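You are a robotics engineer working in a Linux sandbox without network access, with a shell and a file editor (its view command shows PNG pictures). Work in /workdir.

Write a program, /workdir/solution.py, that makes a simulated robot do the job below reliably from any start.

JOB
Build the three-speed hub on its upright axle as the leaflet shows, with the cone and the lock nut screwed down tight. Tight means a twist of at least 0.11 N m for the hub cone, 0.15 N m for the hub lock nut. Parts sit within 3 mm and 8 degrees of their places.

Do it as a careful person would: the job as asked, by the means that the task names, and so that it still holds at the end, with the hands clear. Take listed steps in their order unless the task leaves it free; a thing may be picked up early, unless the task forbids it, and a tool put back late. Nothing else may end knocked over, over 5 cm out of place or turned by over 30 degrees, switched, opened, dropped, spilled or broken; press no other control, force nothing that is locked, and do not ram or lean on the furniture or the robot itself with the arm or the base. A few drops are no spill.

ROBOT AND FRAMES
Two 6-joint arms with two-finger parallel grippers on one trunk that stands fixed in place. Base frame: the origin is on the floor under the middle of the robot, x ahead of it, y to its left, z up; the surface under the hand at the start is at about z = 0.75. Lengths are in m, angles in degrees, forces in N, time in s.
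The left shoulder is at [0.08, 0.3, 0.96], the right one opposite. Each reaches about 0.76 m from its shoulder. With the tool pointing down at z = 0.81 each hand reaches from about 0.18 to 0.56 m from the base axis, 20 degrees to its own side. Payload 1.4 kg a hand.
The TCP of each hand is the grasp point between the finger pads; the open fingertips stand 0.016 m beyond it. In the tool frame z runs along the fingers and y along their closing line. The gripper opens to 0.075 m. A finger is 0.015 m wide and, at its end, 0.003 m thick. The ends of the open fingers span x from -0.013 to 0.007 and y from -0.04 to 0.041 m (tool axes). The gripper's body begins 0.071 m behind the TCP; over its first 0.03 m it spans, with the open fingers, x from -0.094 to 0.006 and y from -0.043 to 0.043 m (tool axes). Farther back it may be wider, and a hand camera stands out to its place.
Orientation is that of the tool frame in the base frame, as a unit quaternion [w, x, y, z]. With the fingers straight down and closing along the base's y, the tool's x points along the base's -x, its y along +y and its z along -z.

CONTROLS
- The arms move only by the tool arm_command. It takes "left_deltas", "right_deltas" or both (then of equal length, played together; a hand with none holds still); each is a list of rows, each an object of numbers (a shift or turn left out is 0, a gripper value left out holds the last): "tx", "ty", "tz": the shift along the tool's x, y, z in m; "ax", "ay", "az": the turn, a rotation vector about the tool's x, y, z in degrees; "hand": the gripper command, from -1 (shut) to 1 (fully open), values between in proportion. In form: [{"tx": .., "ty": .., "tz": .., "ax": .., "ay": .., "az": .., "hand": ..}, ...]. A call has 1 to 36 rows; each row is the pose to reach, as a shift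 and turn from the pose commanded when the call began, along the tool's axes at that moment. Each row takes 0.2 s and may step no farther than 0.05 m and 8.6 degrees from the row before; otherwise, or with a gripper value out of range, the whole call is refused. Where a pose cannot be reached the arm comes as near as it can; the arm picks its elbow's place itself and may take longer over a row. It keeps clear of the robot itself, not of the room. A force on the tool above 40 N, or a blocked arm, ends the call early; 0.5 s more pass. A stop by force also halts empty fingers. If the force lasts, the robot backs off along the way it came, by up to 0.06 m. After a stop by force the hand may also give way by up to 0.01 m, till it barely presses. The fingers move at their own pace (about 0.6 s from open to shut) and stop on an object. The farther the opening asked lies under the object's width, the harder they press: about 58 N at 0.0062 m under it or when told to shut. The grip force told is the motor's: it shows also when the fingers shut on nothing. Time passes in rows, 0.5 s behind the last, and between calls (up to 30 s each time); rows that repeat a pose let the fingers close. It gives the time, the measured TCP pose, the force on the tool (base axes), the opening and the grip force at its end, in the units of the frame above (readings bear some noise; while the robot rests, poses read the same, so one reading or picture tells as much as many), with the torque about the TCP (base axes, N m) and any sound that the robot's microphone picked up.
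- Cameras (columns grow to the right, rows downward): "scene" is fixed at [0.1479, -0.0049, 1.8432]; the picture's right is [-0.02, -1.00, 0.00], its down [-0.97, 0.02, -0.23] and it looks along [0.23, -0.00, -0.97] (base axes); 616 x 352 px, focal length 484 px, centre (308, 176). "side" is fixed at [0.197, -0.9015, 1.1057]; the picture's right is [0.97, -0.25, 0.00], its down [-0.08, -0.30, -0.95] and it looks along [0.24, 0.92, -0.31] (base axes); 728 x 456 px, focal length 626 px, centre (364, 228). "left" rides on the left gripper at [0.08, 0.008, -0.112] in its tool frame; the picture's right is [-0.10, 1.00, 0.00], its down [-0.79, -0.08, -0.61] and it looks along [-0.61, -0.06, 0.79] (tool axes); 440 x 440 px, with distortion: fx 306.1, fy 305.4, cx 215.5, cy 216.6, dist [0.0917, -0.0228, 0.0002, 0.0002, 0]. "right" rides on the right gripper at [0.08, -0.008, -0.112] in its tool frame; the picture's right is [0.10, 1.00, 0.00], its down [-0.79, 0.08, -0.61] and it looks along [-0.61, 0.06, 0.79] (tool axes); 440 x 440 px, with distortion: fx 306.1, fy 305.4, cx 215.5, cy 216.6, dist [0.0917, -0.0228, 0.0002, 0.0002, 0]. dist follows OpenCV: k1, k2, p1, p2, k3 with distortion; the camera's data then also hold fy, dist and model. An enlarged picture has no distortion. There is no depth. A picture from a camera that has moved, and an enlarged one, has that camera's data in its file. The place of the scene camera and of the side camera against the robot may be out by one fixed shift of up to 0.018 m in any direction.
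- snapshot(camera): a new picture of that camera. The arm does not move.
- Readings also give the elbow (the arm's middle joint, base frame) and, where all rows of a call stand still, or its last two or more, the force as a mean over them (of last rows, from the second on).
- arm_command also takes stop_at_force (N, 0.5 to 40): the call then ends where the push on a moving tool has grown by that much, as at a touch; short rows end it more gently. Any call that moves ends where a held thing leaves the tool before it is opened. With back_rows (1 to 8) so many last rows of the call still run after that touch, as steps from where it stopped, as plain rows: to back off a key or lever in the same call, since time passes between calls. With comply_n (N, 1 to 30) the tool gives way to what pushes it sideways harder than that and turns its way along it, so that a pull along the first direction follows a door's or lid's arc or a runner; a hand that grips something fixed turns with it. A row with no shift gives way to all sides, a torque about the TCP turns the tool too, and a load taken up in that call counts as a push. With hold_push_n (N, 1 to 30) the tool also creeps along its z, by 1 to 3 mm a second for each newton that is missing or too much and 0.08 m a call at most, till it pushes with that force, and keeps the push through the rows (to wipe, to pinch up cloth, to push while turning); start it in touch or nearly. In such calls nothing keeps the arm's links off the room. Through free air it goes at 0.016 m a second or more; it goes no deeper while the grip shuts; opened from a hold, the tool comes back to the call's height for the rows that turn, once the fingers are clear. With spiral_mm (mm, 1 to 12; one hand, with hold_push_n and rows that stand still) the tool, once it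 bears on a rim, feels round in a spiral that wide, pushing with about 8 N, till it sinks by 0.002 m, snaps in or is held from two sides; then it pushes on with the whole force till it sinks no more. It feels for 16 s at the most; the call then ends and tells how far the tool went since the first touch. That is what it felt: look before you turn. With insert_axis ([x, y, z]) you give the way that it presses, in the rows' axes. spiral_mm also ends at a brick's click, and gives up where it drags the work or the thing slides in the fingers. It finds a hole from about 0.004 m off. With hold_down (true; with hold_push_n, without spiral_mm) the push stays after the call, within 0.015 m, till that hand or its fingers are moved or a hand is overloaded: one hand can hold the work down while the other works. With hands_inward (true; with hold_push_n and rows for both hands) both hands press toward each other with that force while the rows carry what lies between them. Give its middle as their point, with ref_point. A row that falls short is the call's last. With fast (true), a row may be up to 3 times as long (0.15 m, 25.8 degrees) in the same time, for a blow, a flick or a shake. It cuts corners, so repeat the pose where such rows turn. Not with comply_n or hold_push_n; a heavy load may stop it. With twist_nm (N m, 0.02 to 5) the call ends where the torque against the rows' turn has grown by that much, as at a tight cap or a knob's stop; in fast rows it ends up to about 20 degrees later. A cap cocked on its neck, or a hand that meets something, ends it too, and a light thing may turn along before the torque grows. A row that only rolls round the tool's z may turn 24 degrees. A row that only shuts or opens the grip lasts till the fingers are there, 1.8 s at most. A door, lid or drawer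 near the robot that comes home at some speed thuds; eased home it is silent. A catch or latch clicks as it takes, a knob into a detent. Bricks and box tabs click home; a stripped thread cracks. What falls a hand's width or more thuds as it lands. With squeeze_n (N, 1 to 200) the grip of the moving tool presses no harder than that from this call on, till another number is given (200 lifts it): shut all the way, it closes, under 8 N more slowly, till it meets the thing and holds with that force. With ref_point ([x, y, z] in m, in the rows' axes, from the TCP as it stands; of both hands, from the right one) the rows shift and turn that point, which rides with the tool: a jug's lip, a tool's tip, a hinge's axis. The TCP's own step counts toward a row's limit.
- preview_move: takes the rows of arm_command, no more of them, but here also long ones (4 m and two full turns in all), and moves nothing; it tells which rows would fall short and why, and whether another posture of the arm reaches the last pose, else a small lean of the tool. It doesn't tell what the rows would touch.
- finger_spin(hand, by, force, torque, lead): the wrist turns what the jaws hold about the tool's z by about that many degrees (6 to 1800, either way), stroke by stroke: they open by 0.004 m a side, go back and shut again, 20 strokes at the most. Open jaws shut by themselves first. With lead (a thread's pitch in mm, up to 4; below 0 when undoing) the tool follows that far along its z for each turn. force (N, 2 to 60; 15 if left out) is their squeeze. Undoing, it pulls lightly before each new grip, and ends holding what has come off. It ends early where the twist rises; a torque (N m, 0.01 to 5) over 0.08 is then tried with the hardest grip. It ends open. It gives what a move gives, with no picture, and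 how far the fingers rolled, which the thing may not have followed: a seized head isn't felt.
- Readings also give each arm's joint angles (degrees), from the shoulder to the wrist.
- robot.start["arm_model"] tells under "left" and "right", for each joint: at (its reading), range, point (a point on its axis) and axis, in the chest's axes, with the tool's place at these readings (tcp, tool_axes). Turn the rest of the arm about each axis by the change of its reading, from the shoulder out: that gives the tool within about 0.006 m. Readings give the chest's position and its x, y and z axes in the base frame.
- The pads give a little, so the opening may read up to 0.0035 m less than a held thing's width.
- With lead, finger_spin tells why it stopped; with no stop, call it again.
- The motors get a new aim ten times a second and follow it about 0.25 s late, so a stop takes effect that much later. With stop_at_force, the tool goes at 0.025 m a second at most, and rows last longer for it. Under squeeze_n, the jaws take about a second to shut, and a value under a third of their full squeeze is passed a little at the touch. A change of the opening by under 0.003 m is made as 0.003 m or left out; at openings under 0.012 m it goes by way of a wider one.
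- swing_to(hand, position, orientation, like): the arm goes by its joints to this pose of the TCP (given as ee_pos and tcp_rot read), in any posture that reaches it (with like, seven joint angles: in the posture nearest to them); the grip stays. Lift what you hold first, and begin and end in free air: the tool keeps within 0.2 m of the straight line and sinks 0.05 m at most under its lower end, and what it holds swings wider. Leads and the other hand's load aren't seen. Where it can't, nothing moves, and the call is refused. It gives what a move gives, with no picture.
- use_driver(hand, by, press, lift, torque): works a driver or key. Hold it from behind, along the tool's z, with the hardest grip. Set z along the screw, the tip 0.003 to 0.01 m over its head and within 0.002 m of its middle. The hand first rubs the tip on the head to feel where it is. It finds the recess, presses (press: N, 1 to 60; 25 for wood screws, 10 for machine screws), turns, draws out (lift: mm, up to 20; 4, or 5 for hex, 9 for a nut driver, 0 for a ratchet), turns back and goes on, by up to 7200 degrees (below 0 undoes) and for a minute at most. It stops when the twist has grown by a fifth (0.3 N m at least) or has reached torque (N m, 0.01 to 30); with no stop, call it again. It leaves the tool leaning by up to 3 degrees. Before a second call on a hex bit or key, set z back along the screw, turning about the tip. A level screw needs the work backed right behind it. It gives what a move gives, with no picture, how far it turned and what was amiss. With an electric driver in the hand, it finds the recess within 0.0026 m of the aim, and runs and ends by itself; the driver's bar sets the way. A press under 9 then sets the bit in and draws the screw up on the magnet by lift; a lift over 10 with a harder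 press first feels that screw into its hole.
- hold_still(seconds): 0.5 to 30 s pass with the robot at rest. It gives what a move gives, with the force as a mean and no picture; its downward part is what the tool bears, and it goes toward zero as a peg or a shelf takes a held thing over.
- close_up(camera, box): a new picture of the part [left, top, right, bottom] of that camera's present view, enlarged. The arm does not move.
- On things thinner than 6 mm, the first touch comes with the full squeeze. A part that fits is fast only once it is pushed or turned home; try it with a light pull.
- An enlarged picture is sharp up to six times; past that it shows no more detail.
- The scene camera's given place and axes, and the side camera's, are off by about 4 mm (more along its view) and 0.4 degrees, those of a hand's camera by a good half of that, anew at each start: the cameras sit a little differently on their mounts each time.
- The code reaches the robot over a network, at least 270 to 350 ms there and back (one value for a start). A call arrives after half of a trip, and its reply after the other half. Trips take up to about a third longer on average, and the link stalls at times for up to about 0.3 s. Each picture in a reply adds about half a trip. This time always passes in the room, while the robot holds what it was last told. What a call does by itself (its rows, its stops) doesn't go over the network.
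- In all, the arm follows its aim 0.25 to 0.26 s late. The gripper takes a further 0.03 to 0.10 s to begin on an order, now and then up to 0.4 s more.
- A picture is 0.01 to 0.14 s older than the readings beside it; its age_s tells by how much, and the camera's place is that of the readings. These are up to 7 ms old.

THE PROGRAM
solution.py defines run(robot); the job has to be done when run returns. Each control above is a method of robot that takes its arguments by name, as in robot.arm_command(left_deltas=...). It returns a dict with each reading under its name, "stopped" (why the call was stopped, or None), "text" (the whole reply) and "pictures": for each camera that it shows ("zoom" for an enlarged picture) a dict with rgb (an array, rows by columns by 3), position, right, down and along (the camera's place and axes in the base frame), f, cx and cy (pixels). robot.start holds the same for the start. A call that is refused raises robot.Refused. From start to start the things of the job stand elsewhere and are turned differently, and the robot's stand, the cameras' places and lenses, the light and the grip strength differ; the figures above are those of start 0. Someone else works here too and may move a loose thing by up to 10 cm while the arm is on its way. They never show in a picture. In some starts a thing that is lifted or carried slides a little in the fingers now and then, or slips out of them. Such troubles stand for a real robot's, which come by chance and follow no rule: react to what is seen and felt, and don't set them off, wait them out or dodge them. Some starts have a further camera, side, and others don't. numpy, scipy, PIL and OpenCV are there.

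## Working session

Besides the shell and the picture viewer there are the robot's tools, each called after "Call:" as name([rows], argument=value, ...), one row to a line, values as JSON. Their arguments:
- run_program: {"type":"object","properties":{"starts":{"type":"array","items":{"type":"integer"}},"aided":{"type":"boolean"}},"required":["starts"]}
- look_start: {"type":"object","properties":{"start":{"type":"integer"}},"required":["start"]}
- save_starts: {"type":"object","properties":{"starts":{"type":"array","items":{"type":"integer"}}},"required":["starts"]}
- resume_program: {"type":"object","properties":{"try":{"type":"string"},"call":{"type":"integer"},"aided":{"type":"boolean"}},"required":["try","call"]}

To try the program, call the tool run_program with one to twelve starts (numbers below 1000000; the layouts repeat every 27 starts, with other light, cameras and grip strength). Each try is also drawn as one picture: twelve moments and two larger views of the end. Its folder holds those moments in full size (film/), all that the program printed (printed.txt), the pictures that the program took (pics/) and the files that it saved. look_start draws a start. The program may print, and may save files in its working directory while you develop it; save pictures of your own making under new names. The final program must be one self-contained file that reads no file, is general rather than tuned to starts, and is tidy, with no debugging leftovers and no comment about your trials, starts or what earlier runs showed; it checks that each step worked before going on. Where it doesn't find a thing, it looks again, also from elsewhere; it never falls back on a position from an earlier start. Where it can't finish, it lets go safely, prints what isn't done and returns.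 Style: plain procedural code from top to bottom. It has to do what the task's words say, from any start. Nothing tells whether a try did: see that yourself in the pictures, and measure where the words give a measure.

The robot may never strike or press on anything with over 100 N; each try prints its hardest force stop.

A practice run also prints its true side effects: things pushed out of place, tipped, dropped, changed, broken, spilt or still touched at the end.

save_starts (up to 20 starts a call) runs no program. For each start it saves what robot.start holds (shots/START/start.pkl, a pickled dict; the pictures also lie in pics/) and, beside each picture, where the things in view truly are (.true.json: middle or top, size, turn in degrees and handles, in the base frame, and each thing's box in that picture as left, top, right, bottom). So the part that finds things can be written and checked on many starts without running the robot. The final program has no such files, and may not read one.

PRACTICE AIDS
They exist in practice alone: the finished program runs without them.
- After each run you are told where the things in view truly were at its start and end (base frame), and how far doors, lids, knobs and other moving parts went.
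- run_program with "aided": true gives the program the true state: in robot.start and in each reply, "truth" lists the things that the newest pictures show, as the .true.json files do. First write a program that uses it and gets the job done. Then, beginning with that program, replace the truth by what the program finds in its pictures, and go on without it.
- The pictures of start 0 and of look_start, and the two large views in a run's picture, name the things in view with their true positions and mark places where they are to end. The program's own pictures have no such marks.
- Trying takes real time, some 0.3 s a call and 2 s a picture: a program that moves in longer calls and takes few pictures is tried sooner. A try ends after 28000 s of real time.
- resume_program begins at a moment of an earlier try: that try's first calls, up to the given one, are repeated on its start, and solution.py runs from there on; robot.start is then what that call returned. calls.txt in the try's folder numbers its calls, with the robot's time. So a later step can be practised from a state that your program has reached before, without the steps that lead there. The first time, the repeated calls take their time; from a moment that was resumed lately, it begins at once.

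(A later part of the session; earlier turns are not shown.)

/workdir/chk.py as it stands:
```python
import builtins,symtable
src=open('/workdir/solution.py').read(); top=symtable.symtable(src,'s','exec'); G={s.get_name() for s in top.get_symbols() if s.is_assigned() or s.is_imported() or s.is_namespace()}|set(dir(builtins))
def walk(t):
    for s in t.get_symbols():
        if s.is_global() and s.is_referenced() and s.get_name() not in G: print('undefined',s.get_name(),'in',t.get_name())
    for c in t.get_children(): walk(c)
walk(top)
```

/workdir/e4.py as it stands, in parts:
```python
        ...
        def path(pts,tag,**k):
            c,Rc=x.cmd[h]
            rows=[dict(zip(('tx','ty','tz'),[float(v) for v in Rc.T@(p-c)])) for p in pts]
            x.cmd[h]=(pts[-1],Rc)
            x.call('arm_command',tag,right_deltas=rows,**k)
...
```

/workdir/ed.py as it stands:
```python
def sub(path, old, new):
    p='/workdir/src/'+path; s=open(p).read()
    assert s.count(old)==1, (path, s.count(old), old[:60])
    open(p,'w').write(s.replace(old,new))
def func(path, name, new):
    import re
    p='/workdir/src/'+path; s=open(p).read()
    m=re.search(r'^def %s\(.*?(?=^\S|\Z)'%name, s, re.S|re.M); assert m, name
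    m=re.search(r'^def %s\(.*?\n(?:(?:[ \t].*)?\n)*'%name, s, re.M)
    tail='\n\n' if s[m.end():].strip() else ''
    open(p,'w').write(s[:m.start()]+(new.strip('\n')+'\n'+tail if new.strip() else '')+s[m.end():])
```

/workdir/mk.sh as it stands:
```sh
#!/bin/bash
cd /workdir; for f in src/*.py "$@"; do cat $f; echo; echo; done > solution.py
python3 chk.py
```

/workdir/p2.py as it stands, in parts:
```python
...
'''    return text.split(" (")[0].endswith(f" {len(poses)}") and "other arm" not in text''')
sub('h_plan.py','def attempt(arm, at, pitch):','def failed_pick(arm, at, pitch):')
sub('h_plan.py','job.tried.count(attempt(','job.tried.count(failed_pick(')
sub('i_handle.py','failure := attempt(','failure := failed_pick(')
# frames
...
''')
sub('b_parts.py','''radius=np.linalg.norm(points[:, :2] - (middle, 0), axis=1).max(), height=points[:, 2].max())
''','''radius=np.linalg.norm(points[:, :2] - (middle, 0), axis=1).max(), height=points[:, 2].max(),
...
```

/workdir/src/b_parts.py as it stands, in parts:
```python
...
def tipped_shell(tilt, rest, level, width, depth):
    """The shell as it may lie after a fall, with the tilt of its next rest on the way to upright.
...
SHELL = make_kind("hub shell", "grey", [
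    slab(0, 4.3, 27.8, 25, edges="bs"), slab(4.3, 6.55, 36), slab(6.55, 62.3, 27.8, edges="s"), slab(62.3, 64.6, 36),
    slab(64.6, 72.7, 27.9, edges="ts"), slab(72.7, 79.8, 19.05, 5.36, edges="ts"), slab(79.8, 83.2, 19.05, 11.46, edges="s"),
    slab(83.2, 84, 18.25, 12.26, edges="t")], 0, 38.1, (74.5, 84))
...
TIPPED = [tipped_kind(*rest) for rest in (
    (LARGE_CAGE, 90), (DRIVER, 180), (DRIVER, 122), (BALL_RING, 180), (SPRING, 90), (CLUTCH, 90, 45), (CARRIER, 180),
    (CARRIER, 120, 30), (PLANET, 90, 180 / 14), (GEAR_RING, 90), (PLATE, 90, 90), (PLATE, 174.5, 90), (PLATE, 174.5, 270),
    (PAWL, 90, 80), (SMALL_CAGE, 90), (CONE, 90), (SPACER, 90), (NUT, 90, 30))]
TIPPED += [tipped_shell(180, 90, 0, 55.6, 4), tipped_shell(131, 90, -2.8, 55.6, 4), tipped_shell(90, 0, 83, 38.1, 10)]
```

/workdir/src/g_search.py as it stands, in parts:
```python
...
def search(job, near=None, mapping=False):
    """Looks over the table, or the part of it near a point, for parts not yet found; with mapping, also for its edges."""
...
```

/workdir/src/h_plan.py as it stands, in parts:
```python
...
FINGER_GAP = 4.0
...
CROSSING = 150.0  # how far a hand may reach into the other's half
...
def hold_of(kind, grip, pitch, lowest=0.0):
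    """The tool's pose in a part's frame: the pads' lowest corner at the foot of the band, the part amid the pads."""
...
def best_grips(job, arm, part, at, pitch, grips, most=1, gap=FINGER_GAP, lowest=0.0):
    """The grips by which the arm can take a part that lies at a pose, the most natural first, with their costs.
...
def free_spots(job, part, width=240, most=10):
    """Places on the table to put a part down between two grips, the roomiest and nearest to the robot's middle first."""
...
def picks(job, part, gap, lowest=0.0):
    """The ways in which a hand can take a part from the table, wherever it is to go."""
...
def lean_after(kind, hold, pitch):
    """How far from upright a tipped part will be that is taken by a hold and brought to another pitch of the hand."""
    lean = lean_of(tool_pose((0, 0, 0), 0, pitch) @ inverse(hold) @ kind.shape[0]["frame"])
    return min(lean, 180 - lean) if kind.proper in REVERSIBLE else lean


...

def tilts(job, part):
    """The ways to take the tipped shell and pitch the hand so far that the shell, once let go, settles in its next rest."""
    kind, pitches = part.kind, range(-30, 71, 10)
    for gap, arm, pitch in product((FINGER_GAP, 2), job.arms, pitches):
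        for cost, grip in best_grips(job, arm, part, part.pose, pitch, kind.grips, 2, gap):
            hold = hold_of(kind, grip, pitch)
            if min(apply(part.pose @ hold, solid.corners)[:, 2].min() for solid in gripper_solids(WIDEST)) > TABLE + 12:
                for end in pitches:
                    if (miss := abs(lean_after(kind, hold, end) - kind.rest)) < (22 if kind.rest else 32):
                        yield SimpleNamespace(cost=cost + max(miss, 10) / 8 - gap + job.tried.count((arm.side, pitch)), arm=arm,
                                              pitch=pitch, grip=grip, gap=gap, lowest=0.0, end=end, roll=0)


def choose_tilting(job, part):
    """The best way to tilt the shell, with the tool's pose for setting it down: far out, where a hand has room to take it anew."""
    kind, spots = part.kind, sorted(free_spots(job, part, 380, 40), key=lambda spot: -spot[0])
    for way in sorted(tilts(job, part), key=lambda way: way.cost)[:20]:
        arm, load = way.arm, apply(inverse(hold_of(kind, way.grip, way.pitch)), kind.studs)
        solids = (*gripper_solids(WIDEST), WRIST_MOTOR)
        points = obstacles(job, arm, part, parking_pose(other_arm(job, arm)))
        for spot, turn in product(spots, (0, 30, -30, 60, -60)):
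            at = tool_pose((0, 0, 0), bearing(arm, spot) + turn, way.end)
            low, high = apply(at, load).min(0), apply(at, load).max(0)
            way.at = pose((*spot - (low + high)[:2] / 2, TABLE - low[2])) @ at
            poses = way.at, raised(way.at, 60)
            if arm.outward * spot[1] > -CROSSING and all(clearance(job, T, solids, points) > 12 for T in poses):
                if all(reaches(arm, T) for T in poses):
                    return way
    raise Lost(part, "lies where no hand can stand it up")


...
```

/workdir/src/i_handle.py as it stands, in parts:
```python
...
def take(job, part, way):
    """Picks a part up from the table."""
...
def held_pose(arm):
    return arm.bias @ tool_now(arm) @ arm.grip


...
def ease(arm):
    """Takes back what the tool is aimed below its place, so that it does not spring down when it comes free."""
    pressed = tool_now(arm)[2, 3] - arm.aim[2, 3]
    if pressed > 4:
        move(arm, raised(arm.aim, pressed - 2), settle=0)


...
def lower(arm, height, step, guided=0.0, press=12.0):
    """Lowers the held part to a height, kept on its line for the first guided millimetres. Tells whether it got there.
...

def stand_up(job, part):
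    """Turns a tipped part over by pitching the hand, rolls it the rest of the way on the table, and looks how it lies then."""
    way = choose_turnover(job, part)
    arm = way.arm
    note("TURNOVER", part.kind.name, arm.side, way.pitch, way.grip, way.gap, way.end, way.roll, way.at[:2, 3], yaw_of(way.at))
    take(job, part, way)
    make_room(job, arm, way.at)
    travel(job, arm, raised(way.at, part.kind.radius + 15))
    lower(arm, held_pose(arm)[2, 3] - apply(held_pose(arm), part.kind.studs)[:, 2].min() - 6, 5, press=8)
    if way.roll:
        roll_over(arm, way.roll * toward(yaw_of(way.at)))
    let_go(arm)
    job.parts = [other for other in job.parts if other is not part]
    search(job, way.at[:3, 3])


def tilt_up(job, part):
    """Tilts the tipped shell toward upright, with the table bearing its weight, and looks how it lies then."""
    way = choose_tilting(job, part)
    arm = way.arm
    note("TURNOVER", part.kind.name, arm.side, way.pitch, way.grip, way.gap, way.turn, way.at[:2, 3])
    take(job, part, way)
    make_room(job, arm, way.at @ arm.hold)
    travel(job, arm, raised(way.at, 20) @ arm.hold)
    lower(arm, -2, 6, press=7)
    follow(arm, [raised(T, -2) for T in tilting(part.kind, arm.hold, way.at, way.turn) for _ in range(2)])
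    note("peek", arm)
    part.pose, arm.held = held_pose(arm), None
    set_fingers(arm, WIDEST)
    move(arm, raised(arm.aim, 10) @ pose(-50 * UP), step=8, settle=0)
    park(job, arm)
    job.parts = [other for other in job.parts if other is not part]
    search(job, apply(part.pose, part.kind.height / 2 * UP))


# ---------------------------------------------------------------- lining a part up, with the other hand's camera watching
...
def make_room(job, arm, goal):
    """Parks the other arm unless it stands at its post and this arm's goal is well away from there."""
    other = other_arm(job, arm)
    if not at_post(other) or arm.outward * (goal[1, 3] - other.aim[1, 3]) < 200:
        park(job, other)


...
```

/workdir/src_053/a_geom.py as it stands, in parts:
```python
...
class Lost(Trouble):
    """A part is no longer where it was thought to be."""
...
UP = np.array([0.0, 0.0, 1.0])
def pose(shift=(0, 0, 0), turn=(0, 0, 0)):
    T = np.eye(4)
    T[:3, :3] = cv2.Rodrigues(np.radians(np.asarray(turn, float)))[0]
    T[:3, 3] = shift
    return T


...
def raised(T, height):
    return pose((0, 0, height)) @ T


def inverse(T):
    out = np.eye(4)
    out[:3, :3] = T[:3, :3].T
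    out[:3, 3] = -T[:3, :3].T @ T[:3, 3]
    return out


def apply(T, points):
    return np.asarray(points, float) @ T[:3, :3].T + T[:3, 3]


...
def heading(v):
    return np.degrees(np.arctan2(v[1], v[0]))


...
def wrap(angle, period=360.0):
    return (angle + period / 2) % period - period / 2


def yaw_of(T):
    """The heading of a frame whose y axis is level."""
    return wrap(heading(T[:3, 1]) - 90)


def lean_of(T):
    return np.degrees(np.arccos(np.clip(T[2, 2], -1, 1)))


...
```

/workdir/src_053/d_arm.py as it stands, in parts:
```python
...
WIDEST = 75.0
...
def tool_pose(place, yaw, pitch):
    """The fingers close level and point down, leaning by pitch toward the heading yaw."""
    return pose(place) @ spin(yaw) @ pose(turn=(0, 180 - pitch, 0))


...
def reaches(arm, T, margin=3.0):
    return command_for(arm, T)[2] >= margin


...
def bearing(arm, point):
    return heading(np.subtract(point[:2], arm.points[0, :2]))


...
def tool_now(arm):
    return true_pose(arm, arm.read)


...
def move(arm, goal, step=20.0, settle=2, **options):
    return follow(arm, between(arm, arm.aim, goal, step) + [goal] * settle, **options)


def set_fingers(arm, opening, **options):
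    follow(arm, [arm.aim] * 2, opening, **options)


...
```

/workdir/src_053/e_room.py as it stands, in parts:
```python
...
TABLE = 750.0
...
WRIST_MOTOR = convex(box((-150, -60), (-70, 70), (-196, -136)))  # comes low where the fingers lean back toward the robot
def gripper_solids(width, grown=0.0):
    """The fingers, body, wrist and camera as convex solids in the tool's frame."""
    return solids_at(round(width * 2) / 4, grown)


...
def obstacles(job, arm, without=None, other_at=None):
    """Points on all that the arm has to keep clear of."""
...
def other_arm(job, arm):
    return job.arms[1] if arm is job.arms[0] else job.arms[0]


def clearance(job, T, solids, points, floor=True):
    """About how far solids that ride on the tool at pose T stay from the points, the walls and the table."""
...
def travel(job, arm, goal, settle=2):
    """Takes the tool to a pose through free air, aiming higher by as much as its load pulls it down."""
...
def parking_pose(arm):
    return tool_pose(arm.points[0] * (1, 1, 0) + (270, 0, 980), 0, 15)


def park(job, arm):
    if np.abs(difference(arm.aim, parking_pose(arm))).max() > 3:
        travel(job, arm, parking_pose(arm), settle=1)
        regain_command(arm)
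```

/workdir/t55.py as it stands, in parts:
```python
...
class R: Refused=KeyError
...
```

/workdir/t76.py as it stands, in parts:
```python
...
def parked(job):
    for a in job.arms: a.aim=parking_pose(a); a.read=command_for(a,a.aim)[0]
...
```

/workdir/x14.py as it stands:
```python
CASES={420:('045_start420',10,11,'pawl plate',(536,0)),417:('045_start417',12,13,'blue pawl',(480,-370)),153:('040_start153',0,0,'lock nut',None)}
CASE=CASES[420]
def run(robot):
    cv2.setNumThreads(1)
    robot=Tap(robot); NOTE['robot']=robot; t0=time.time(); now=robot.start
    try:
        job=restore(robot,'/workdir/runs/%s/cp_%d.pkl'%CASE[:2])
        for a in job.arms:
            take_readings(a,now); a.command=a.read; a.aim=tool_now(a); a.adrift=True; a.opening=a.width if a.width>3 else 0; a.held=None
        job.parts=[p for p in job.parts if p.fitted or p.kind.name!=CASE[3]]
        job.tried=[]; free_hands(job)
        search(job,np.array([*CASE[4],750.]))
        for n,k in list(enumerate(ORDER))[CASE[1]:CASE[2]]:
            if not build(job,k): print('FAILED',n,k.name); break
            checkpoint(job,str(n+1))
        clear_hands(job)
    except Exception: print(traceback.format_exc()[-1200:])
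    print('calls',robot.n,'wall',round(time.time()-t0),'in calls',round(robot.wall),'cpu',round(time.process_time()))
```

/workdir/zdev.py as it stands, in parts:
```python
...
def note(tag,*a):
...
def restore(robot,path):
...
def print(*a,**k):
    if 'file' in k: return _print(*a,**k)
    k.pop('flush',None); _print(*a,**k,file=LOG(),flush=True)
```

```bash
cd /workdir; cat > tmp/e.py <<'E'
import sys; sys.path.insert(0,'.')
from ed import *
sub('b_parts.py','TIPPED += [tipped_shell(180, 90, 0, 55.6, 4), tipped_shell(131, 90, -2.8, 55.6, 4), tipped_shell(90, 0, 83, 38.1, 10)]',
'''SHELL_ON_SIDE = tipped_shell(90, 0, 83, 38.1, 10)
TIPPED += [tipped_shell(180, 90, 0, 55.6, 4), tipped_shell(131, 90, -2.8, 55.6, 4), SHELL_ON_SIDE]''')
func('h_plan.py','tilts','''def tilts(job, part):
    """The ways to take the tipped shell and pitch the hand so far that the shell, once let go, settles in its next rest."""
    kind, pitches = part.kind, range(-30, 71, 10)
    for gap, arm, pitch in product((FINGER_GAP, 2), job.arms, pitches[:-1]):
        for cost, grip in best_grips(job, arm, part, part.pose, pitch, kind.grips, 2, gap):
            hold = hold_of(kind, grip, pitch)
            if min(apply(part.pose @ hold, solid.corners)[:, 2].min() for solid in gripper_solids(WIDEST)) > TABLE + 15:
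                for end in pitches:
                    if (miss := abs(lean_after(kind, hold, end) - kind.rest)) < (22 if kind.rest else 32):
                        extra = max(miss, 10) / 8 + abs(end - pitch) / 30 - gap + job.tried.count((arm.side, pitch))
                        yield SimpleNamespace(cost=cost + extra, arm=arm, pitch=pitch, grip=grip, gap=gap, lowest=0.0, end=end)


def can_go_on(job, part, frame):
    """Tells whether the shell, let go with its own axes at that frame, comes upright or lies where it can be stood up."""
    rest = SimpleNamespace(**{**vars(job), "parts": [other for other in job.parts if other is not part]})
    at = pose((*apply(frame, 35 * UP)[:2], TABLE), (0, 0, heading(frame[:, 2])))
    return lean_of(frame) < 45 or any(way.gap > 2 for way in tilts(rest, SimpleNamespace(kind=SHELL_ON_SIDE, pose=at)))
''')
func('h_plan.py','choose_tilting','''def choose_tilting(job, part):
    """The best way to tilt the shell, or else to lay it better for that, with the tool's pose for setting it down."""
    kind, spots = part.kind, free_spots(job, part, 380, 40)
    moves = [SimpleNamespace(**vars(pick), end=pick.pitch) for pick in picks(job, part, FINGER_GAP) if kind is SHELL_ON_SIDE]
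    for way in sorted(tilts(job, part), key=lambda way: way.cost)[:12] + sorted(moves, key=lambda way: way.cost)[:4]:
        arm, grip = way.arm, inverse(hold_of(kind, way.grip, way.pitch))
        solids, points = (*gripper_solids(WIDEST), WRIST_MOTOR), obstacles(job, arm, part, parking_pose(other_arm(job, arm)))
        for turn, spot in product((0, 30, -30, 60, -60, 90, -90), spots):
            at = tool_pose((0, 0, 0), bearing(arm, spot) + turn, way.end)
            load = apply(at @ grip, kind.studs)
            way.at = pose((*spot - (load.min(0) + load.max(0))[:2] / 2, TABLE - load[:, 2].min())) @ at
            poses = way.at, raised(way.at, 60)
            if arm.outward * spot[1] > -CROSSING and all(clearance(job, T, solids, points) > 15 for T in poses):
                if all(reaches(arm, T) for T in poses) and can_go_on(job, part, way.at @ grip @ kind.shape[0]["frame"]):
                    return way
    raise Lost(part, "lies where no hand can stand it up")
''')
func('i_handle.py','tilt_up','''def tilt_up(job, part):
    """Turns the tipped shell toward upright by pitching the hand, lets it settle on the table, and looks how it lies then."""
    way = choose_tilting(job, part)
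    arm = way.arm
    note("TURNOVER", part.kind.name, arm.side, way.pitch, way.grip, way.gap, way.end, way.at[:3, 3], yaw_of(way.at))
    take(job, part, way)
    make_room(job, arm, way.at)
    travel(job, arm, raised(way.at, 25))
    note("peek", arm)
    lower_to_table(arm)
    note("peek", arm)
    ease(arm)
    part.pose, arm.held = held_pose(arm), None
    set_fingers(arm, WIDEST)
    move(arm, raised(tool_now(arm), 50), step=8, settle=0)
    park(job, arm)
    job.parts = [other for other in job.parts if other is not part]
    search(job, apply(part.pose, part.kind.height / 2 * UP))
''')
sub('i_handle.py','''    lower(arm, held_pose(arm)[2, 3] - apply(held_pose(arm), part.kind.studs)[:, 2].min() - 6, 5, press=8)
''','''    lower_to_table(arm)
''')
sub('i_handle.py','''def stand_up(job, part):''','''def lower_to_table(arm):
    """Lowers the held part, however it is tilted, till it bears on the table."""
    lower(arm, held_pose(arm)[2, 3] - apply(held_pose(arm), arm.held.kind.studs)[:, 2].min() - 6, 5, press=8)


def stand_up(job, part):''')
E
python3 tmp/e.py; ./mk.sh zdev.py x8.py; cat > t90.py <<'E'
exec(open('t76.py').read().split("if __name__")[0])
job=restore(R(),'runs/052_start437/cp_13.pkl'); job.tried=[]; parked(job)
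part=[p for p in job.parts if p.kind is SHELL][0]
def show(job,part,chain=2):
    t=time.time()
    try:
        w=choose_tilting(job,part); hold=hold_of(part.kind,w.grip,w.pitch)
        print(w.arm.side[0],w.pitch,'>',w.end,'g',w.grip,w.gap,w.at[:3,3].round(),'t',round(wrap(yaw_of(w.at)-bearing(w.arm,w.at[:3,3]))),'lean',round(lean_after(part.kind,hold,w.end)),'%.1fs'%(time.time()-t),end=' | ')
        if lean_after(part.kind,hold,w.end)>45 and chain:
            F=w.at@inverse(hold)@part.kind.shape[0]['frame']; k=TIPPED[-1]
            mid=apply(F,(0,0,34.5)); part.kind=k; part.pose=pose((*mid[:2],750),(0,0,heading(F[:,2]))); return show(job,part,chain-1)
        print()
    except Trouble as e: print('NONE', round(time.time()-t,1))
for xy in ((423,-301),(205,-305),(300,-100),(650,-100),(400,250),(560,-400)):
    part.kind=TIPPED[-3]; part.pose=pose((*xy,750)); print(xy,end=' '); show(job,part)
for k in TIPPED[-1:]:
  for xy in ((480,-260),(260,-200),(600,-250)):
    for yaw in range(0,360,60):
      part.kind=k; part.pose=pose((*xy,750),(0,0,yaw)); print(k.rest,xy,yaw,end=' '); show(job,part)
E
python3 t90.py
```

```text
(423, -301) r 60 > -20 g 0 4.0 [ 319. -103.  805.] t 26 lean 100 0.8s | r 50 > -30 g 180 4.0 [ 296. -228.  844.] t 31 lean 10 0.3s | 
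(205, -305) r -30 > 50 g 0 4.0 [312.  18. 800.] t 0 lean 100 0.3s | l -10 > 70 g 0 4.0 [482. -85. 837.] t 0 lean 10 0.6s | 
(300, -100) r -20 > 60 g 40 4.0 [312.  18. 800.] t 0 lean 100 1.3s | l -10 > 70 g 0 4.0 [482. -85. 837.] t 0 lean 10 0.6s | 
(650, -100) r 60 > -20 g 20 4.0 [ 319. -103.  805.] t 26 lean 100 4.8s | r 50 > -30 g 180 4.0 [ 296. -228.  844.] t 31 lean 10 0.4s | 
(400, 250) l 60 > -20 g 350 4.0 [395. 361. 805.] t 27 lean 100 1.3s | l 30 > -30 g 180 4.0 [279. 242. 844.] t 0 lean 30 0.2s | 
(560, -400) r 60 > -20 g 350 4.0 [ 319. -103.  805.] t 26 lean 100 1.7s | r 50 > -30 g 180 4.0 [ 296. -228.  844.] t 31 lean 10 0.3s | 
0 (480, -260) 0 r 10 > 70 g 0 4.0 [330.  91. 836.] t 0 lean 30 0.2s | 
0 (480, -260) 60 r 0 > 70 g 0 4.0 [326.  85. 837.] t 0 lean 20 0.2s | 
0 (480, -260) 120 r 50 > -30 g 180 4.0 [ 296. -228.  844.] t 31 lean 10 0.3s | 
0 (480, -260) 180 r 50 > -30 g 180 4.0 [ 296. -228.  844.] t 31 lean 10 0.2s | 
0 (480, -260) 240 r 50 > -30 g 180 4.0 [ 296. -228.  844.] t 31 lean 10 0.2s | 
0 (480, -260) 300 r -10 > 70 g 0 4.0 [321.  78. 837.] t 0 lean 10 0.3s | 
0 (260, -200) 0 r -10 > 70 g 0 4.0 [321.  78. 837.] t 0 lean 10 0.1s | 
0 (260, -200) 60 r -10 > 70 g 0 4.0 [321.  78. 837.] t 0 lean 10 0.2s | 
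0 (260, -200) 120 r 10 > 70 g 0 4.0 [330.  91. 836.] t 0 lean 30 0.2s | 
0 (260, -200) 180 r 0 > 0 g 180 4.0 [291.  38. 791.] t 0 lean 90 0.2s | l -10 > 70 g 0 4.0 [482. -85. 837.] t 0 lean 10 0.5s | 
0 (260, -200) 240 r 0 > 0 g 180 4.0 [291.  38. 791.] t 0 lean 90 0.2s | l -10 > 70 g 0 4.0 [482. -85. 837.] t 0 lean 10 0.5s | 
0 (260, -200) 300 r -10 > 70 g 0 4.0 [321.  78. 837.] t 0 lean 10 0.3s | 
0 (600, -250) 0 r 35 > 35 g 0 4.0 [344. 109. 792.] t 0 lean 90 0.2s | l -10 > 70 g 0 4.0 [482. -85. 837.] t 0 lean 10 0.5s | 
0 (600, -250) 60 r 45 > 45 g 0 4.0 [344. 108. 791.] t 0 lean 90 0.2s | l -10 > 70 g 0 4.0 [482. -85. 837.] t 0 lean 10 0.6s | 
0 (600, -250) 120 r 50 > -30 g 180 4.0 [ 296. -228.  844.] t 31 lean 10 0.3s | 
0 (600, -250) 180 r 50 > -30 g 180 4.0 [ 296. -228.  844.] t 31 lean 10 0.2s | 
0 (600, -250) 240 r 50 > -30 g 180 4.0 [ 296. -228.  844.] t 31 lean 10 0.2s | 
0 (600, -250) 300 r 50 > 50 g 0 4.0 [344. 108. 790.] t 0 lean 90 0.3s | l -10 > 70 g 0 4.0 [482. -85. 837.] t 0 lean 10 0.6s | 
```

```bash
cd /workdir; sed -n 95,316p src/g_search.py
```

```text
    return reach, reach, height, tilt, tilt, 5 if kind.period else 0.01


def fit_lying(view, kind, at, reach, screens):
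    """Fits a part that lies near a pose, whichever way it is turned. Returns its pose and the share of its edges found."""
    spread = lying_spread(kind, reach)
    fits = [locate([view], kind.shape, at, spread, reach, screens)]
    if kind.period:
        back, middle = inverse(view.eye), pose((kind.middle, 0, 0))
        turned = [fits[0][0] @ middle @ spin(turn) @ inverse(middle) for turn in np.arange(7.5, kind.period - 3, 7.5)]
        turned.sort(key=lambda T: -edge_score(view, kind.shape, back @ T))
        fits += [locate([view], kind.shape, T, spread, 2, screens) for T in turned[:1 + int(kind.period // 120)]]
    T, found = max(fits, key=lambda fit: fit[1])
    return pose(T[:3, 3], (0, 0, heading(T[:, 0]))), found


def identify(job, view, kinds):
    """The best match between one of the kinds and something unknown in an enlarged picture, as a part with its score."""
    tint, apart = against_wood(view)
    free, odd = quartered(~known_pixels(job, view, 1.5)), quartered(apart > 0.16)
    likes = {colour: quartered(colour_map(tint, apart, colour)) for colour in COLOURS}
    guesses = []
    for kind in kinds:
        middle = on_level(view, np.array(view.rgb.shape[1::-1]) / 2, TABLE + kind.height / 2) * (1, 1, 0) + UP * TABLE
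        yaws = np.arange(0, kind.period or 1, 6.5 if kind is DRIVER else 15 if kind.proper or kind in (PAWL, CLUTCH) else 30)
        for sector in np.array_split(yaws, 4 if kind.proper and kind.period == 360 else 1):
            slid = [slide(view, shape, pose(middle, (0, 0, yaw)) @ pose((-kind.middle, 0, 0)), (likes[kind.colour], odd, free))
                    for yaw in sector for shape in [kind.shape] + [GEAR_RING_TOP] * (kind is GEAR_RING)]
            guesses.append((*max(slid, key=lambda guess: guess[0]), kind))
    parts = []
    for fill, at, kind in sorted(guesses, key=lambda guess: -guess[0])[:4 + 3 * (len(kinds) - len(KINDS))]:
        if fill > 0.2:
            T, found = fit_lying(view, kind, at, 8 if kind.proper else 3, screens_near(job, at[:3, 3]))
            T[2, 3] = TABLE
            parts.append(SimpleNamespace(kind=kind, pose=T, score=found * (0.5 + 0.5 * fill), fitted=False, done=False,
                                         base=None, seat=None, way=None))
    note("identify", view, sorted(parts, key=lambda part: -part.score))
    return max(parts, key=lambda part: part.score, default=None)


# ---------------------------------------------------------------- searching the table

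CELL = 5
CELLS = np.stack(np.meshgrid(np.arange(170, 900, CELL), np.arange(-660, 661, CELL), [TABLE], indexing="ij"), -1)[:, :, 0]
LEAFLET = np.r_[box((-3, 250), (-220, 220), (0,)), box((110, 150), (-220, 220), (270,))]


def within_table(job, points):
    return ((points[..., :2] > job.table[0]) & (points[..., :2] < job.table[1])).all(-1)


def map_room(job, wood, looked):
    """Takes the table's edges from where wood was seen, and the leaflet from the wide patch behind the stand without any."""
    solid = cv2.morphologyEx(wood.astype(np.uint8), cv2.MORPH_OPEN, np.ones((5, 5)))
    xs, ys = CELLS[solid.sum(1) > 12, 0, 0], CELLS[0, solid.sum(0) > 12, 1]
    if len(xs) and len(ys):
        job.table = np.array([(xs.min(), ys.min()), (xs.max(), ys.max())])
        job.walls = walls(max(ys.max(), 400), max(xs.max(), 760))
    offsets = np.stack(np.meshgrid(*[np.arange(-250, 251, CELL)] * 2, indexing="ij"), -1)
    behind_stand, best = (CELLS[..., 0] > job.stand[0, 3] + 70) & (np.abs(CELLS[..., 1] - job.stand[1, 3]) < 250), 1.35
    for yaw in range(-20, 21, 2):
        depth, side = offsets @ toward(yaw)[:2], np.abs(offsets @ toward(yaw + 90)[:2])
        inside = (depth > 0) & (depth < 80) & (side < 210)
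        around = (depth > -30) & (depth < 80) & (side < 240) & ~inside
        score = behind_stand * (summed(looked & ~wood, inside / inside.sum()) + summed(wood, around / around.sum()))
        if score.max() > best:
            best, foot = score.max(), pose(CELLS.reshape(-1, 3)[score.argmax()], (0, 0, yaw))
            job.leaflet = (convex(apply(foot, LEAFLET)),)


def wood_cells(view, apart, gripper):
    """The cells of the table that a picture shows as bare wood, and those that it shows at all."""
    local = apply(inverse(view.eye), CELLS)
    pixels, near = to_pixels(view, local), (local[..., 2] > 50) & (np.linalg.norm(local, axis=2) < 700)
    plain = (apart < 0.11) & (np.linalg.norm((tints(view)[..., :2] - view.arm.grey - WOOD) * (1.5, 1), axis=2) < 0.22)
    plain &= grown(cv2.erode(np.uint8(apart > 0.16), np.ones((2, 2))), 3) == 0
    return (near & (sample(np.float32(image & ~gripper), pixels) > 0.9) for image in (plain, np.ones_like(plain)))


def odd_patches(job, view, apart, gripper, bulky):
    """The places and widths of patches on the table that are neither wood nor anything known, the largest first.

    One that is not seen whole counts only if its area is over bulky.
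    """
    rows, columns = np.indices(apart.shape)
    odd = (apart > 0.16) & ~known_pixels(job, view, 5) & within_table(job, on_level(view, np.dstack([columns, rows]), TABLE))
    odd = cv2.morphologyEx(odd.astype(np.uint8), cv2.MORPH_OPEN, np.ones((2, 2)))
    odd = cv2.morphologyEx(odd, cv2.MORPH_CLOSE, np.ones((5, 5)))
    count, labels, stats, _ = cv2.connectedComponentsWithStats(odd)
    cut = grown(gripper, 2) > 0
    cut[:3] = cut[:, :3] = cut[:, -3:] = True
    patches = []
    for k in 1 + np.argsort(-stats[1:count, cv2.CC_STAT_AREA]):
        place = on_level(view, stats[k, :2] + stats[k, 2:4] / 2, TABLE + 8)
        scale = apply(inverse(view.eye), place)[2] / view.f
        area, width = stats[k, cv2.CC_STAT_AREA] * scale ** 2, stats[k, 2:4].max() * scale
        near = np.linalg.norm(place - view.eye[:3, 3]) < 580
        if near and area > max(45, 0.1 * width ** 2) and width < 190 and (area > bulky or not cut[labels == k].any()):
            patches.append((place, width))
    return patches


def middle_of(part):
    return apply(part.pose, (part.kind.middle, 0, 0))


def cut_off(view, part):
    pixels = to_pixels(view, apply(inverse(view.eye) @ part.pose, part.kind.studs))
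    return (pixels < 2).any() or (pixels > np.array(view.rgb.shape[1::-1]) - 3).any()


def name_patch(job, arm, kinds, place, width):
    """Enlarges a patch and notes the parts in it. Tells whether there were any."""
    view, count = close_up(arm, place, 1.3 * width + 25), len(job.parts)
    while (part := identify(job, view, kinds)) is not None and part.score > 0.44:
        if cut_off(view, part):
            centred = close_up(arm, middle_of(part) + UP * part.kind.height / 2, 2.6 * part.kind.radius + 25)
            whole = identify(job, centred, kinds)
            part = whole if whole is not None and whole.score > 0.44 else part
        rivals = [other for other in job.parts if not other.fitted
                  and np.linalg.norm((middle_of(other) - middle_of(part))[:2]) < 0.7 * (other.kind.radius + part.kind.radius)]
        if any(other.score >= part.score for other in rivals):
            break
        job.parts = [other for other in job.parts if all(other is not rival for rival in rivals)] + [part]
        note("FOUND", part.kind.name, middle_of(part)[:2], heading(part.pose[:, 0]), part.score)
    return len(job.parts) > count


def lookouts(arm):
    """Poses high above the table from which the arm can look over it."""
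    poses = [tool_pose(arm.points[0] * (1, 1, 0) + reach * toward(yaw) + (0, 0, 1000), yaw, pitch)
             for reach, yaw, pitch in product(range(170, 471, 60), arm.outward * np.arange(-75, 61, 15), (-12, 0, 12, 24))]
    return [T for T in poses if 170 < T[0, 3] < 530 and arm.outward * T[1, 3] > 0 and reaches(arm, T, 5)]


def in_sight(arm, T, cells, screens):
    """Which cells the camera sees from near by and past the shut fingers and the screens, with the tool at T."""
    eye = T @ arm.mount
    local = apply(inverse(eye), cells)
    across, down = np.abs(local[:, 0]) / np.maximum(local[:, 2], 1), local[:, 1] / np.maximum(local[:, 2], 1)
    seen = (across < 0.62) & (down > -0.62) & (down < np.minimum(0.3, 1.3 * across - 0.24))
    seen &= np.linalg.norm(local, axis=1) < 530
    seen[seen] = ~covered(screens, cells[seen], eye[:3, 3])
    return seen


def tall_things(job):
    solids = [apply(job.stand, prism(10, 0, AXLE_TIP)), apply(job.stand, box((-22, 22), (-26, 26), (0, 20)))]
    solids += [apply(part.pose, prism(part.kind.radius, 0, part.kind.height))
               for part in job.parts if part.pose[2, 3] + part.kind.height > TABLE + 20]
    return tuple(convex(corners) for corners in solids) + job.leaflet


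def taken_cells(job):
    """The cells under and close round the stand, the leaflet and the parts already found."""
    taken = (np.abs(apply(inverse(job.stand), CELLS)[..., :2]) < (42, 62)).all(2)
    for solid in job.leaflet:
        taken |= distance_to(solid, CELLS.reshape(-1, 3) + 5 * UP).reshape(taken.shape) < 8
    for part in job.parts:
        taken |= np.linalg.norm((CELLS - middle_of(part))[..., :2], axis=2) < part.kind.radius + 7
    return taken


def go_to_lookout(job, weights, least):
    """Moves the arm that can see most of the weighted cells for the shortest way. Returns it, or None if none sees enough."""
    cells, weights, screens = CELLS[weights > 0], weights[weights > 0], tall_things(job)
    stride, options = 1 + len(cells) // 1200, []
    for arm in job.arms:
        other = other_arm(job, arm)
        for T in arm.lookouts:
            gain = stride * weights[::stride] @ in_sight(arm, T, cells[::stride], screens)
            way = np.linalg.norm(difference(T, arm.aim) * (1, 1, 1, 4, 4, 4))
            if gain > least and way > 50:
                options.append((gain / (600 + way + np.linalg.norm(difference(parking_pose(other), other.aim)[:3])), arm, T))
    for _, arm, T in sorted(options, key=lambda option: -option[0]):
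        if clearance(job, T, gripper_solids(0), job.fixed_points) > 15:
            make_room(job, arm, T)
            if arm.opening:
                set_fingers(arm, 0, squeeze_n=200)
            if plan_route(job, arm, arm.aim, T):
                travel(job, arm, T)
                return arm
    return None


def missing(job):
    found = [part.kind.proper or part.kind for part in job.parts]
    return [kind for kind in KINDS if found.count(kind) < ORDER.count(kind)]


def search(job, near=None, mapping=False):
    """Looks over the table, or the part of it near a point, for parts not yet found; with mapping, also for its edges."""
    area = (np.abs(CELLS[..., 1] - job.stand[1, 3]) < 500) & (CELLS[..., 0] < 770)
    area &= True if near is None else np.linalg.norm(CELLS[..., :2] - near[:2], axis=2) < 135
    wood, looked, tries, puzzles = np.zeros_like(area), np.zeros_like(area), np.zeros(area.shape), []
    for _ in range(30 if near is None else 6):
        unknown = area & ~wood & ~taken_cells(job) & (within_table(job, CELLS) | (mapping & ~looked))
        unknown = cv2.morphologyEx(unknown.astype(np.uint8), cv2.MORPH_OPEN, np.ones((2, 2))) > 0
        if not missing(job):
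            unknown &= mapping & ~looked
        arm = go_to_lookout(job, unknown * 0.3 ** tries, 2 if missing(job) else 400)
        if arm is None:
            break
        view = snapshot(arm)
        apart, gripper = against_wood(view)[1], silhouette(view, gripper_solids(arm.width, 2.5)[:-1], inverse(arm.mount)) > 0
        bare, shown = wood_cells(view, apart, gripper)
        wood, looked = wood | bare, looked | shown
        tries += in_sight(arm, arm.aim, CELLS.reshape(-1, 3), tall_things(job)).reshape(area.shape)
        if mapping:
            map_room(job, wood, looked)
        note("scan", job, view, wood, looked, unknown)
        done = []
        while missing(job):
            bulky = 3000 if SHELL in missing(job) and not mapping else np.inf
            patches = [(place, width) for place, width in odd_patches(job, view, apart, gripper, bulky)
                       if sum(np.linalg.norm(place - other) < 15 for other in puzzles + 2 * done) < 2]
            if not patches:
                break
            done.append(patches[0][0])
            tipped = [kind for kind in TIPPED if not mapping and kind.proper in missing(job)]
            if not name_patch(job, arm, KINDS + tipped, *patches[0]):
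                puzzles.append(patches[0][0])
```

```bash
cd /workdir; sed -i "s/^CASES={/CASES={437:('052_start437',13,14,'hub shell',(480,-250)),463:('053_start463',13,14,'hub shell',(260,-280)),/; s/^CASE=.*/CASE=CASES[437]/" x14.py; ./mk.sh zdev.py x14.py; sed -n '958,968p' runs/052_start437/calls.txt | cut -c1-150; sed -n '1268,1280p' runs/053_start463/calls.txt | cut -c1-150; cat sh.sh; cat sm.sh
```

```text
958 1414.4 s swing_to
959 1417.0 s arm_command
960 1418.0 s swing_to
961 1420.7 s arm_command
962 1421.8 s swing_to
963 1424.2 s arm_command
964 1425.3 s swing_to
965 1427.7 s arm_command
966 1428.1 s snapshot
967 1430.8 s arm_command
968 1431.1 s snapshot
1268 1782.4 s close_up
1269 1783.9 s swing_to
1270 1786.0 s arm_command
1271 1787.6 s arm_command
1272 1788.6 s swing_to
1273 1791.0 s arm_command
1274 1792.0 s swing_to
1275 1794.4 s arm_command
1276 1795.4 s swing_to
1277 1797.7 s arm_command
1278 1798.0 s snapshot
1279 1800.5 s arm_command
1280 1800.8 s snapshot
show () 
{ 
    awk -v a=$2 -v b=$3 '/^[0-9]+ /{n=$1} n>=a&&n<=b' runs/$1/log.txt | grep -v " steer " | cut -c1-${4:-170}
}
#!/bin/bash
# summary of a run
for d in /workdir/runs/$1_start*; do echo "== ${d##*/} $(grep -c CHECKPOINT $d/log.txt)cp $(grep -o "STAND.*" $d/log.txt|cut -c7-22) wig $(grep -c wiggle $d/log.txt) $(tail -1 $d/log.txt)"
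awk '/CHECKPOINT/{cp=$2} /^[0-9]+ /{n=$1} /MISSING \[\] 18/{next} /torque grew/{next} /Trouble|Not done|RESCUE|RELAY|HUNG|FAILED|MISSING|Error|\[call|ASIDE/{print "  cp" cp " c" n " " $0}' $d/log.txt | cut -c1-${2:-130} | awk '{k=$0; sub(/^ *cp[0-9]* c[0-9]* /,"",k); if(k==p){r++} else {if(r)print "     x" r; r=0; print}; p=k} END{if(r)print "     x" r}' | head -${3:-14}; done
```

Call:
resume_program(try="052_start437", call=964)

```text
start 437: the program ran to its end; ended at 1663 s after 163 calls; force stops 0; side effects: none; picture: runs/054_start437/film.png
truly, at the start (base frame, m): large hub ball cage middle [0.405, 0.231, 0.753], turned -96.0 degrees; sprocket driver middle [0.502, 0.363, 0.762], turned 25.0 degrees; brass ball ring middle [0.482, 0.191, 0.756], turned 41.0 degrees; red clutch spring middle [0.592, 0.257, 0.754], turned 117.0 degrees; sliding clutch middle [0.575, 0.034, 0.754], turned -119.0 degrees; planet carrier middle [0.523, -0.051, 0.764], turned -104.0 degrees; toothed gear ring middle [0.324, -0.133, 0.771], turned 124.0 degrees; pawl plate middle [0.345, 0.074, 0.759], turned -72.0 degrees; hub shell middle [0.52, -0.176, 0.792], turned 174.0 degrees; small hub ball cage middle [0.363, -0.059, 0.753], turned 41.0 degrees; green axle spacer middle [0.596, -0.04, 0.754], turned 46.0 degrees; planet gear middle [0.623, 0.068, 0.756], turned -171.0 degrees; planet gear middle [0.661, 0.023, 0.756], turned 0.0 degrees; planet gear middle [0.57, 0.144, 0.756], turned 85.0 degrees; blue pawl middle [0.41, 0.144, 0.755], turned -39.0 degrees; hub cone middle [0.398, -0.184, 0.755], turned 18.0 degrees
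truly, at the end (base frame, m): large hub ball cage middle [0.495, 0.095, 0.782], turned -89.0 degrees; sprocket driver middle [0.495, 0.095, 0.793], turned -1.0 degrees; brass ball ring middle [0.495, 0.096, 0.795], turned 36.0 degrees; red clutch spring middle [0.495, 0.095, 0.81], turned 92.0 degrees; sliding clutch middle [0.495, 0.095, 0.819], turned 175.0 degrees; planet carrier middle [0.495, 0.095, 0.836], turned -40.0 degrees; toothed gear ring middle [0.495, 0.096, 0.822], turned 164.0 degrees; pawl plate middle [0.495, 0.095, 0.851], turned -160.0 degrees; hub shell middle [0.495, 0.095, 0.835], turned -161.0 degrees; small hub ball cage middle [0.363, -0.059, 0.753], turned 41.0 degrees; green axle spacer middle [0.596, -0.04, 0.754], turned 46.0 degrees; planet gear middle [0.5, 0.082, 0.837], turned -13.0 degrees; planet gear middle [0.504, 0.106, 0.837], turned -88.0 degrees; planet gear middle [0.481, 0.098, 0.837], turned 56.0 degrees; blue pawl middle [0.483, 0.085, 0.855], turned -160.0 degrees; blue pawl middle [0.508, 0.105, 0.855], turned 21.0 degrees
```

```bash
cd /workdir; . ./sh.sh; grep -v "^ *+" runs/054_start437/log.txt | grep -v " steer " | cut -c1-190 | head -70; ls runs/054_start437/ | grep -E "peek|hand|look"
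```

```text
941 1425 adrift right True [0. 0. 0. 0. 0. 0.]
944 1428 scan right [291. -299. 1000.] 24 [230. -390. 895. 575.] [array([808., 144., 750.])] 2222
945 1428 identify tipped hub shell 0.59 | hub shell 0.32 |
945 1428 FOUND tipped hub shell [422.94 -302.56] 0.0 0.59
945 1428 identify lock nut 0.18 | sliding clutch 0.14 |
946 1428 preview right [259.21 -172.27 791.74] 33.08 10.0 3 every row is in reach
947 1428 preview left [259.21 -172.27 791.74] 33.08 10.0 7 left hand would fall short: row 6 (row 6: joint 4 at its end (1 is at the shoulder); short by 0.022 m and 1.0 degrees; another post
948 1428 preview right [259.21 -172.27 791.74] 33.08 10.0 3 every row is in reach
949 1428 preview left [259.21 -172.27 791.74] 33.08 10.0 7 left hand would fall short: row 6 (row 6: joint 4 at its end (1 is at the shoulder); short by 0.022 m and 1.0 degrees; another post
950 1428 preview right [255.66 -239.62 791.74] 17.64 10.0 3 every row is in reach
951 1428 preview right [255.66 -239.62 791.74] 17.64 10.0 3 every row is in reach
952 1428 preview right [275.64 -187.5 792.07] 63.08 20.0 4 every row is in reach
953 1428 preview right [275.44 -187.91 791.92] 63.08 30.0 4 every row is in reach
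953 1428 TURNOVER tipped hub shell right 60 0 4.0 -20 [318.7 -102.72 805.18] 63.08
956 1442 look right tipped hub shell 0.68 [0.26 0.17 -0.21 -0.31 -0.12 -0.]
962 1448 look right tipped hub shell 0.66 [0.7 0.48 0.53 -0.23 -0.76 -0.]
963 1451 width 1.8 58.8
Trouble: the tipped hub shell was missed by the fingers.
964 1453 adrift right False [-10.38 1.05 -13.87 0.22 2.97 0.17]
969 1459 scan right [282. -357. 996.] 11 [230. -390. 895. 575.] [array([808., 144., 750.])] 1922
970 1459 identify lock nut 0.19 | tipped hub shell 0.18 |
   [call 971 arm_command] stopped=stopped in row 1 (right hand): the held thing left the tool; the commanded pose is now the measured one ['heard: thud, thud', 'stopped in row 1 (right hand)
Trouble: the right arm was stopped on its way: stopped in row 1 (right hand): the held thing left the tool; the commanded pose is now the measured one.
971 1466 adrift right True [0. 0. 0. 0. 0. 0.]
975 1471 adrift left True [0.41 0.58 0.38 -0.02 -0.13 0.11]
978 1474 scan left [290. 299. 1000.] 0 [230. -390. 895. 575.] [array([808., 144., 750.])] 18277
982 1480 scan right [285. -242. 998.] 12 [230. -390. 895. 575.] [array([808., 144., 750.])] 10103
983 1480 identify hub shell 0.77 | tipped hub shell 0.33 |
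983 1480 FOUND hub shell [344.47 -215.79] -0.0 0.77
983 1480 identify 
984 1480 preview right [338.48 -217.97 839.35] 20.0 45.0 3 every row is in reach
985 1480 preview right [338.95 -218.97 839.35] 30.0 45.0 3 every row is in reach
986 1480 preview right [338.12 -218.1 838.74] 20.0 50.0 3 every row is in reach
987 1480 preview right [338.62 -219.17 838.74] 30.0 50.0 3 every row is in reach
987 1480 WAY hub shell right 50 30 4.0 32.76 4.26
990 1494 look right hub shell 0.76 [1.41 -1.25 -1.61 0.04 -0.52 -0.]
994 1498 look right hub shell 0.73 [-0.42 0.95 0.54 -0.02 -0.37 -0.]
995 1501 width 36.4 58.8
998 1504 hand right hub shell 0.76 [-0.83 0.6 0.86 0.68 -0.28 -0.]
998 1504 adrift right False [-11.77 -3.89 -13.83 -0.77 3.64 -0.36]
1003 1516 anchor left stand 0.68 [0.06 -0.24 -1.31 -0.01 -0.08 -0.05]
1004 1516 hand right hub shell 0.73 [-0.06 0.05 0.03 0.01 -0.03 -0.]
1006 1516 measure [-0.1 -0.2 -0. -0.1 0.1 -0. -1. 1.1 0.9 0.1 -0. 0.] [0.7 0. 0.66 0.85]
1006 1516 line up [12.4 7.62 -3.95 2.78 -3.29 -0.08]
1010 1524 measure [-0.2 -0.1 0. -0. 0. -0. -2.6 2.6 0.6 0.2 0. -0.1] [0.69 0. 0.66 0.83]
1010 1524 line up [0.53 -1.07 -0.79 -0.06 0.05 -0.]
1013 1529 lower 155.9 [0.1 -0.3 161.9 1.3] [-0.2 -0.2 159.2 -0.6] [-0.4 -0.1 155.8 -2.2]
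1016 1533 lower 116 [-0.8 -0.8 121.6 -0.9] [-0.9 0.4 118.3 0.] [-1. -1.2 115.8 -2.5]
1018 1533 measure [0.1 0. -0. -0. 0. -0. -2.5 2.6 0.6 0.4 0. -0.3 -0.1 -0.1 0.1 0.1 -0.1 -1.1] [0.72 0. 0. 0.69 0. 0.72]
1018 1533 line up [1.53 0.05 -3.6 -0.12 0.29 -0.]
1022 1539 measure [0. 0. 0. 0. -0. -0. -2.9 3.1 1. 0.4 -0. -0.3 -0.1 -0.1 0.2 0.1 -0.1 2.4] [0.73 0. 0. 0.69 0. 0.7]
1022 1539 line up [-0.85 -0.91 -1.08 -0.57 0.61 -0.]
1026 1545 lower 104 [-0.2 0.1 110.7 -1.6] [-0.1 0.1 108.6 -1.2] [-0.3 0.2 106.5 -2.1] [0.5 0.5 103.5 -1.4]
1028 1545 measure [-0. -0. 0. -0. -0. -0. -3. 3.1 1.4 0.1 0.1 -0.1 0.1 -0.2 -0. 0.1 0. 1.4] [0.71 0. 0. 0.72 0. 0.76]
1028 1545 line up [-1.06 -1.46 -8.77 -0.69 0.67 -0.]
1032 1551 measure [0. 0. -0. -0. -0. -0. -3. 3.4 1.3 0. -0. -0.1 0.1 -0.1 -0. 0. 0. -1.9] [0.72 0. 0. 0.72 0. 0.9]
1032 1551 line up [0.21 -0.32 0.35 0.11 0.01 0.]
1037 1558 lower 87 [1.4 0.7 93.8 -1.] [2.6 2.2 93.7 -0.8] [3. 2.9 94.2 -0.1] [3.3 3.2 93.7 0.1] [3. 3.3 94.1 0.5]
1038 1561 wiggle 1 [-1.6 -0.54] 93.49 [0.9, 0.8, -0.1]
1039 1564 wiggle 2 [-0.1 1.11] 93.65 [1.8, 1.5, 0.7]
1040 1567 wiggle 3 [0.17 2.08] 94.08 [6.8, 6.3, 1.2]
1041 1570 wiggle 4 [1.79 -1.34] 93.93 [7.8, 7.3, 0.5]
1043 1571 hand right hub shell 0.69 [-1.54 -1.33 -0.05 -0.96 1.14 -0.]
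1045 1571 measure [-0.1 -0.1 -0. -0.1 0.1 -0. -1.2 2.1 1.5 -0.2 0.1 -0.1 0.2 -0.2 -0. 0.1 -0. 0.5] [0.7 0. 0. 0.73 0. 0.82]
1045 1571 line up [0.52 3.45 1.08 -1.31 0.52 -0.01]
1051 1583 measure [0.1 0.1 0. 0.1 -0.1 -0. -2.6 3.6 1.2 0.2 0.4 -0.1 -0. -0.4 -0. 0.1 -0. 2.3] [0.7 0. 0. 0.72 0. 0.86]
1051 1583 line up [3.09 0.04 1.87 0.49 -0.64 -0.]
1055 1590 measure [0. 0. 0. 0. -0. -0. -2.7 3.5 1.2 0.2 0.4 -0.1 0. -0.4 -0. 0.1 -0. -0.1] [0.71 0. 0. 0.73 0. 0.84]
1055 1590 line up [0.76 0.26 1.04 0.05 -0.11 -0.]
1059 1595 lower 87 [1.9 1. 93.8 0.3] [1.5 1.6 94. 0.] [2.6 1. 94.1 0.4] [1.7 1.8 94.2 0.7]
n0956_look.jpg
n0962_look.jpg
n0990_look.jpg
n0994_look.jpg
n0998_hand.jpg
n1004_hand.jpg
n1043_hand.jpg
n1065_hand.jpg
```

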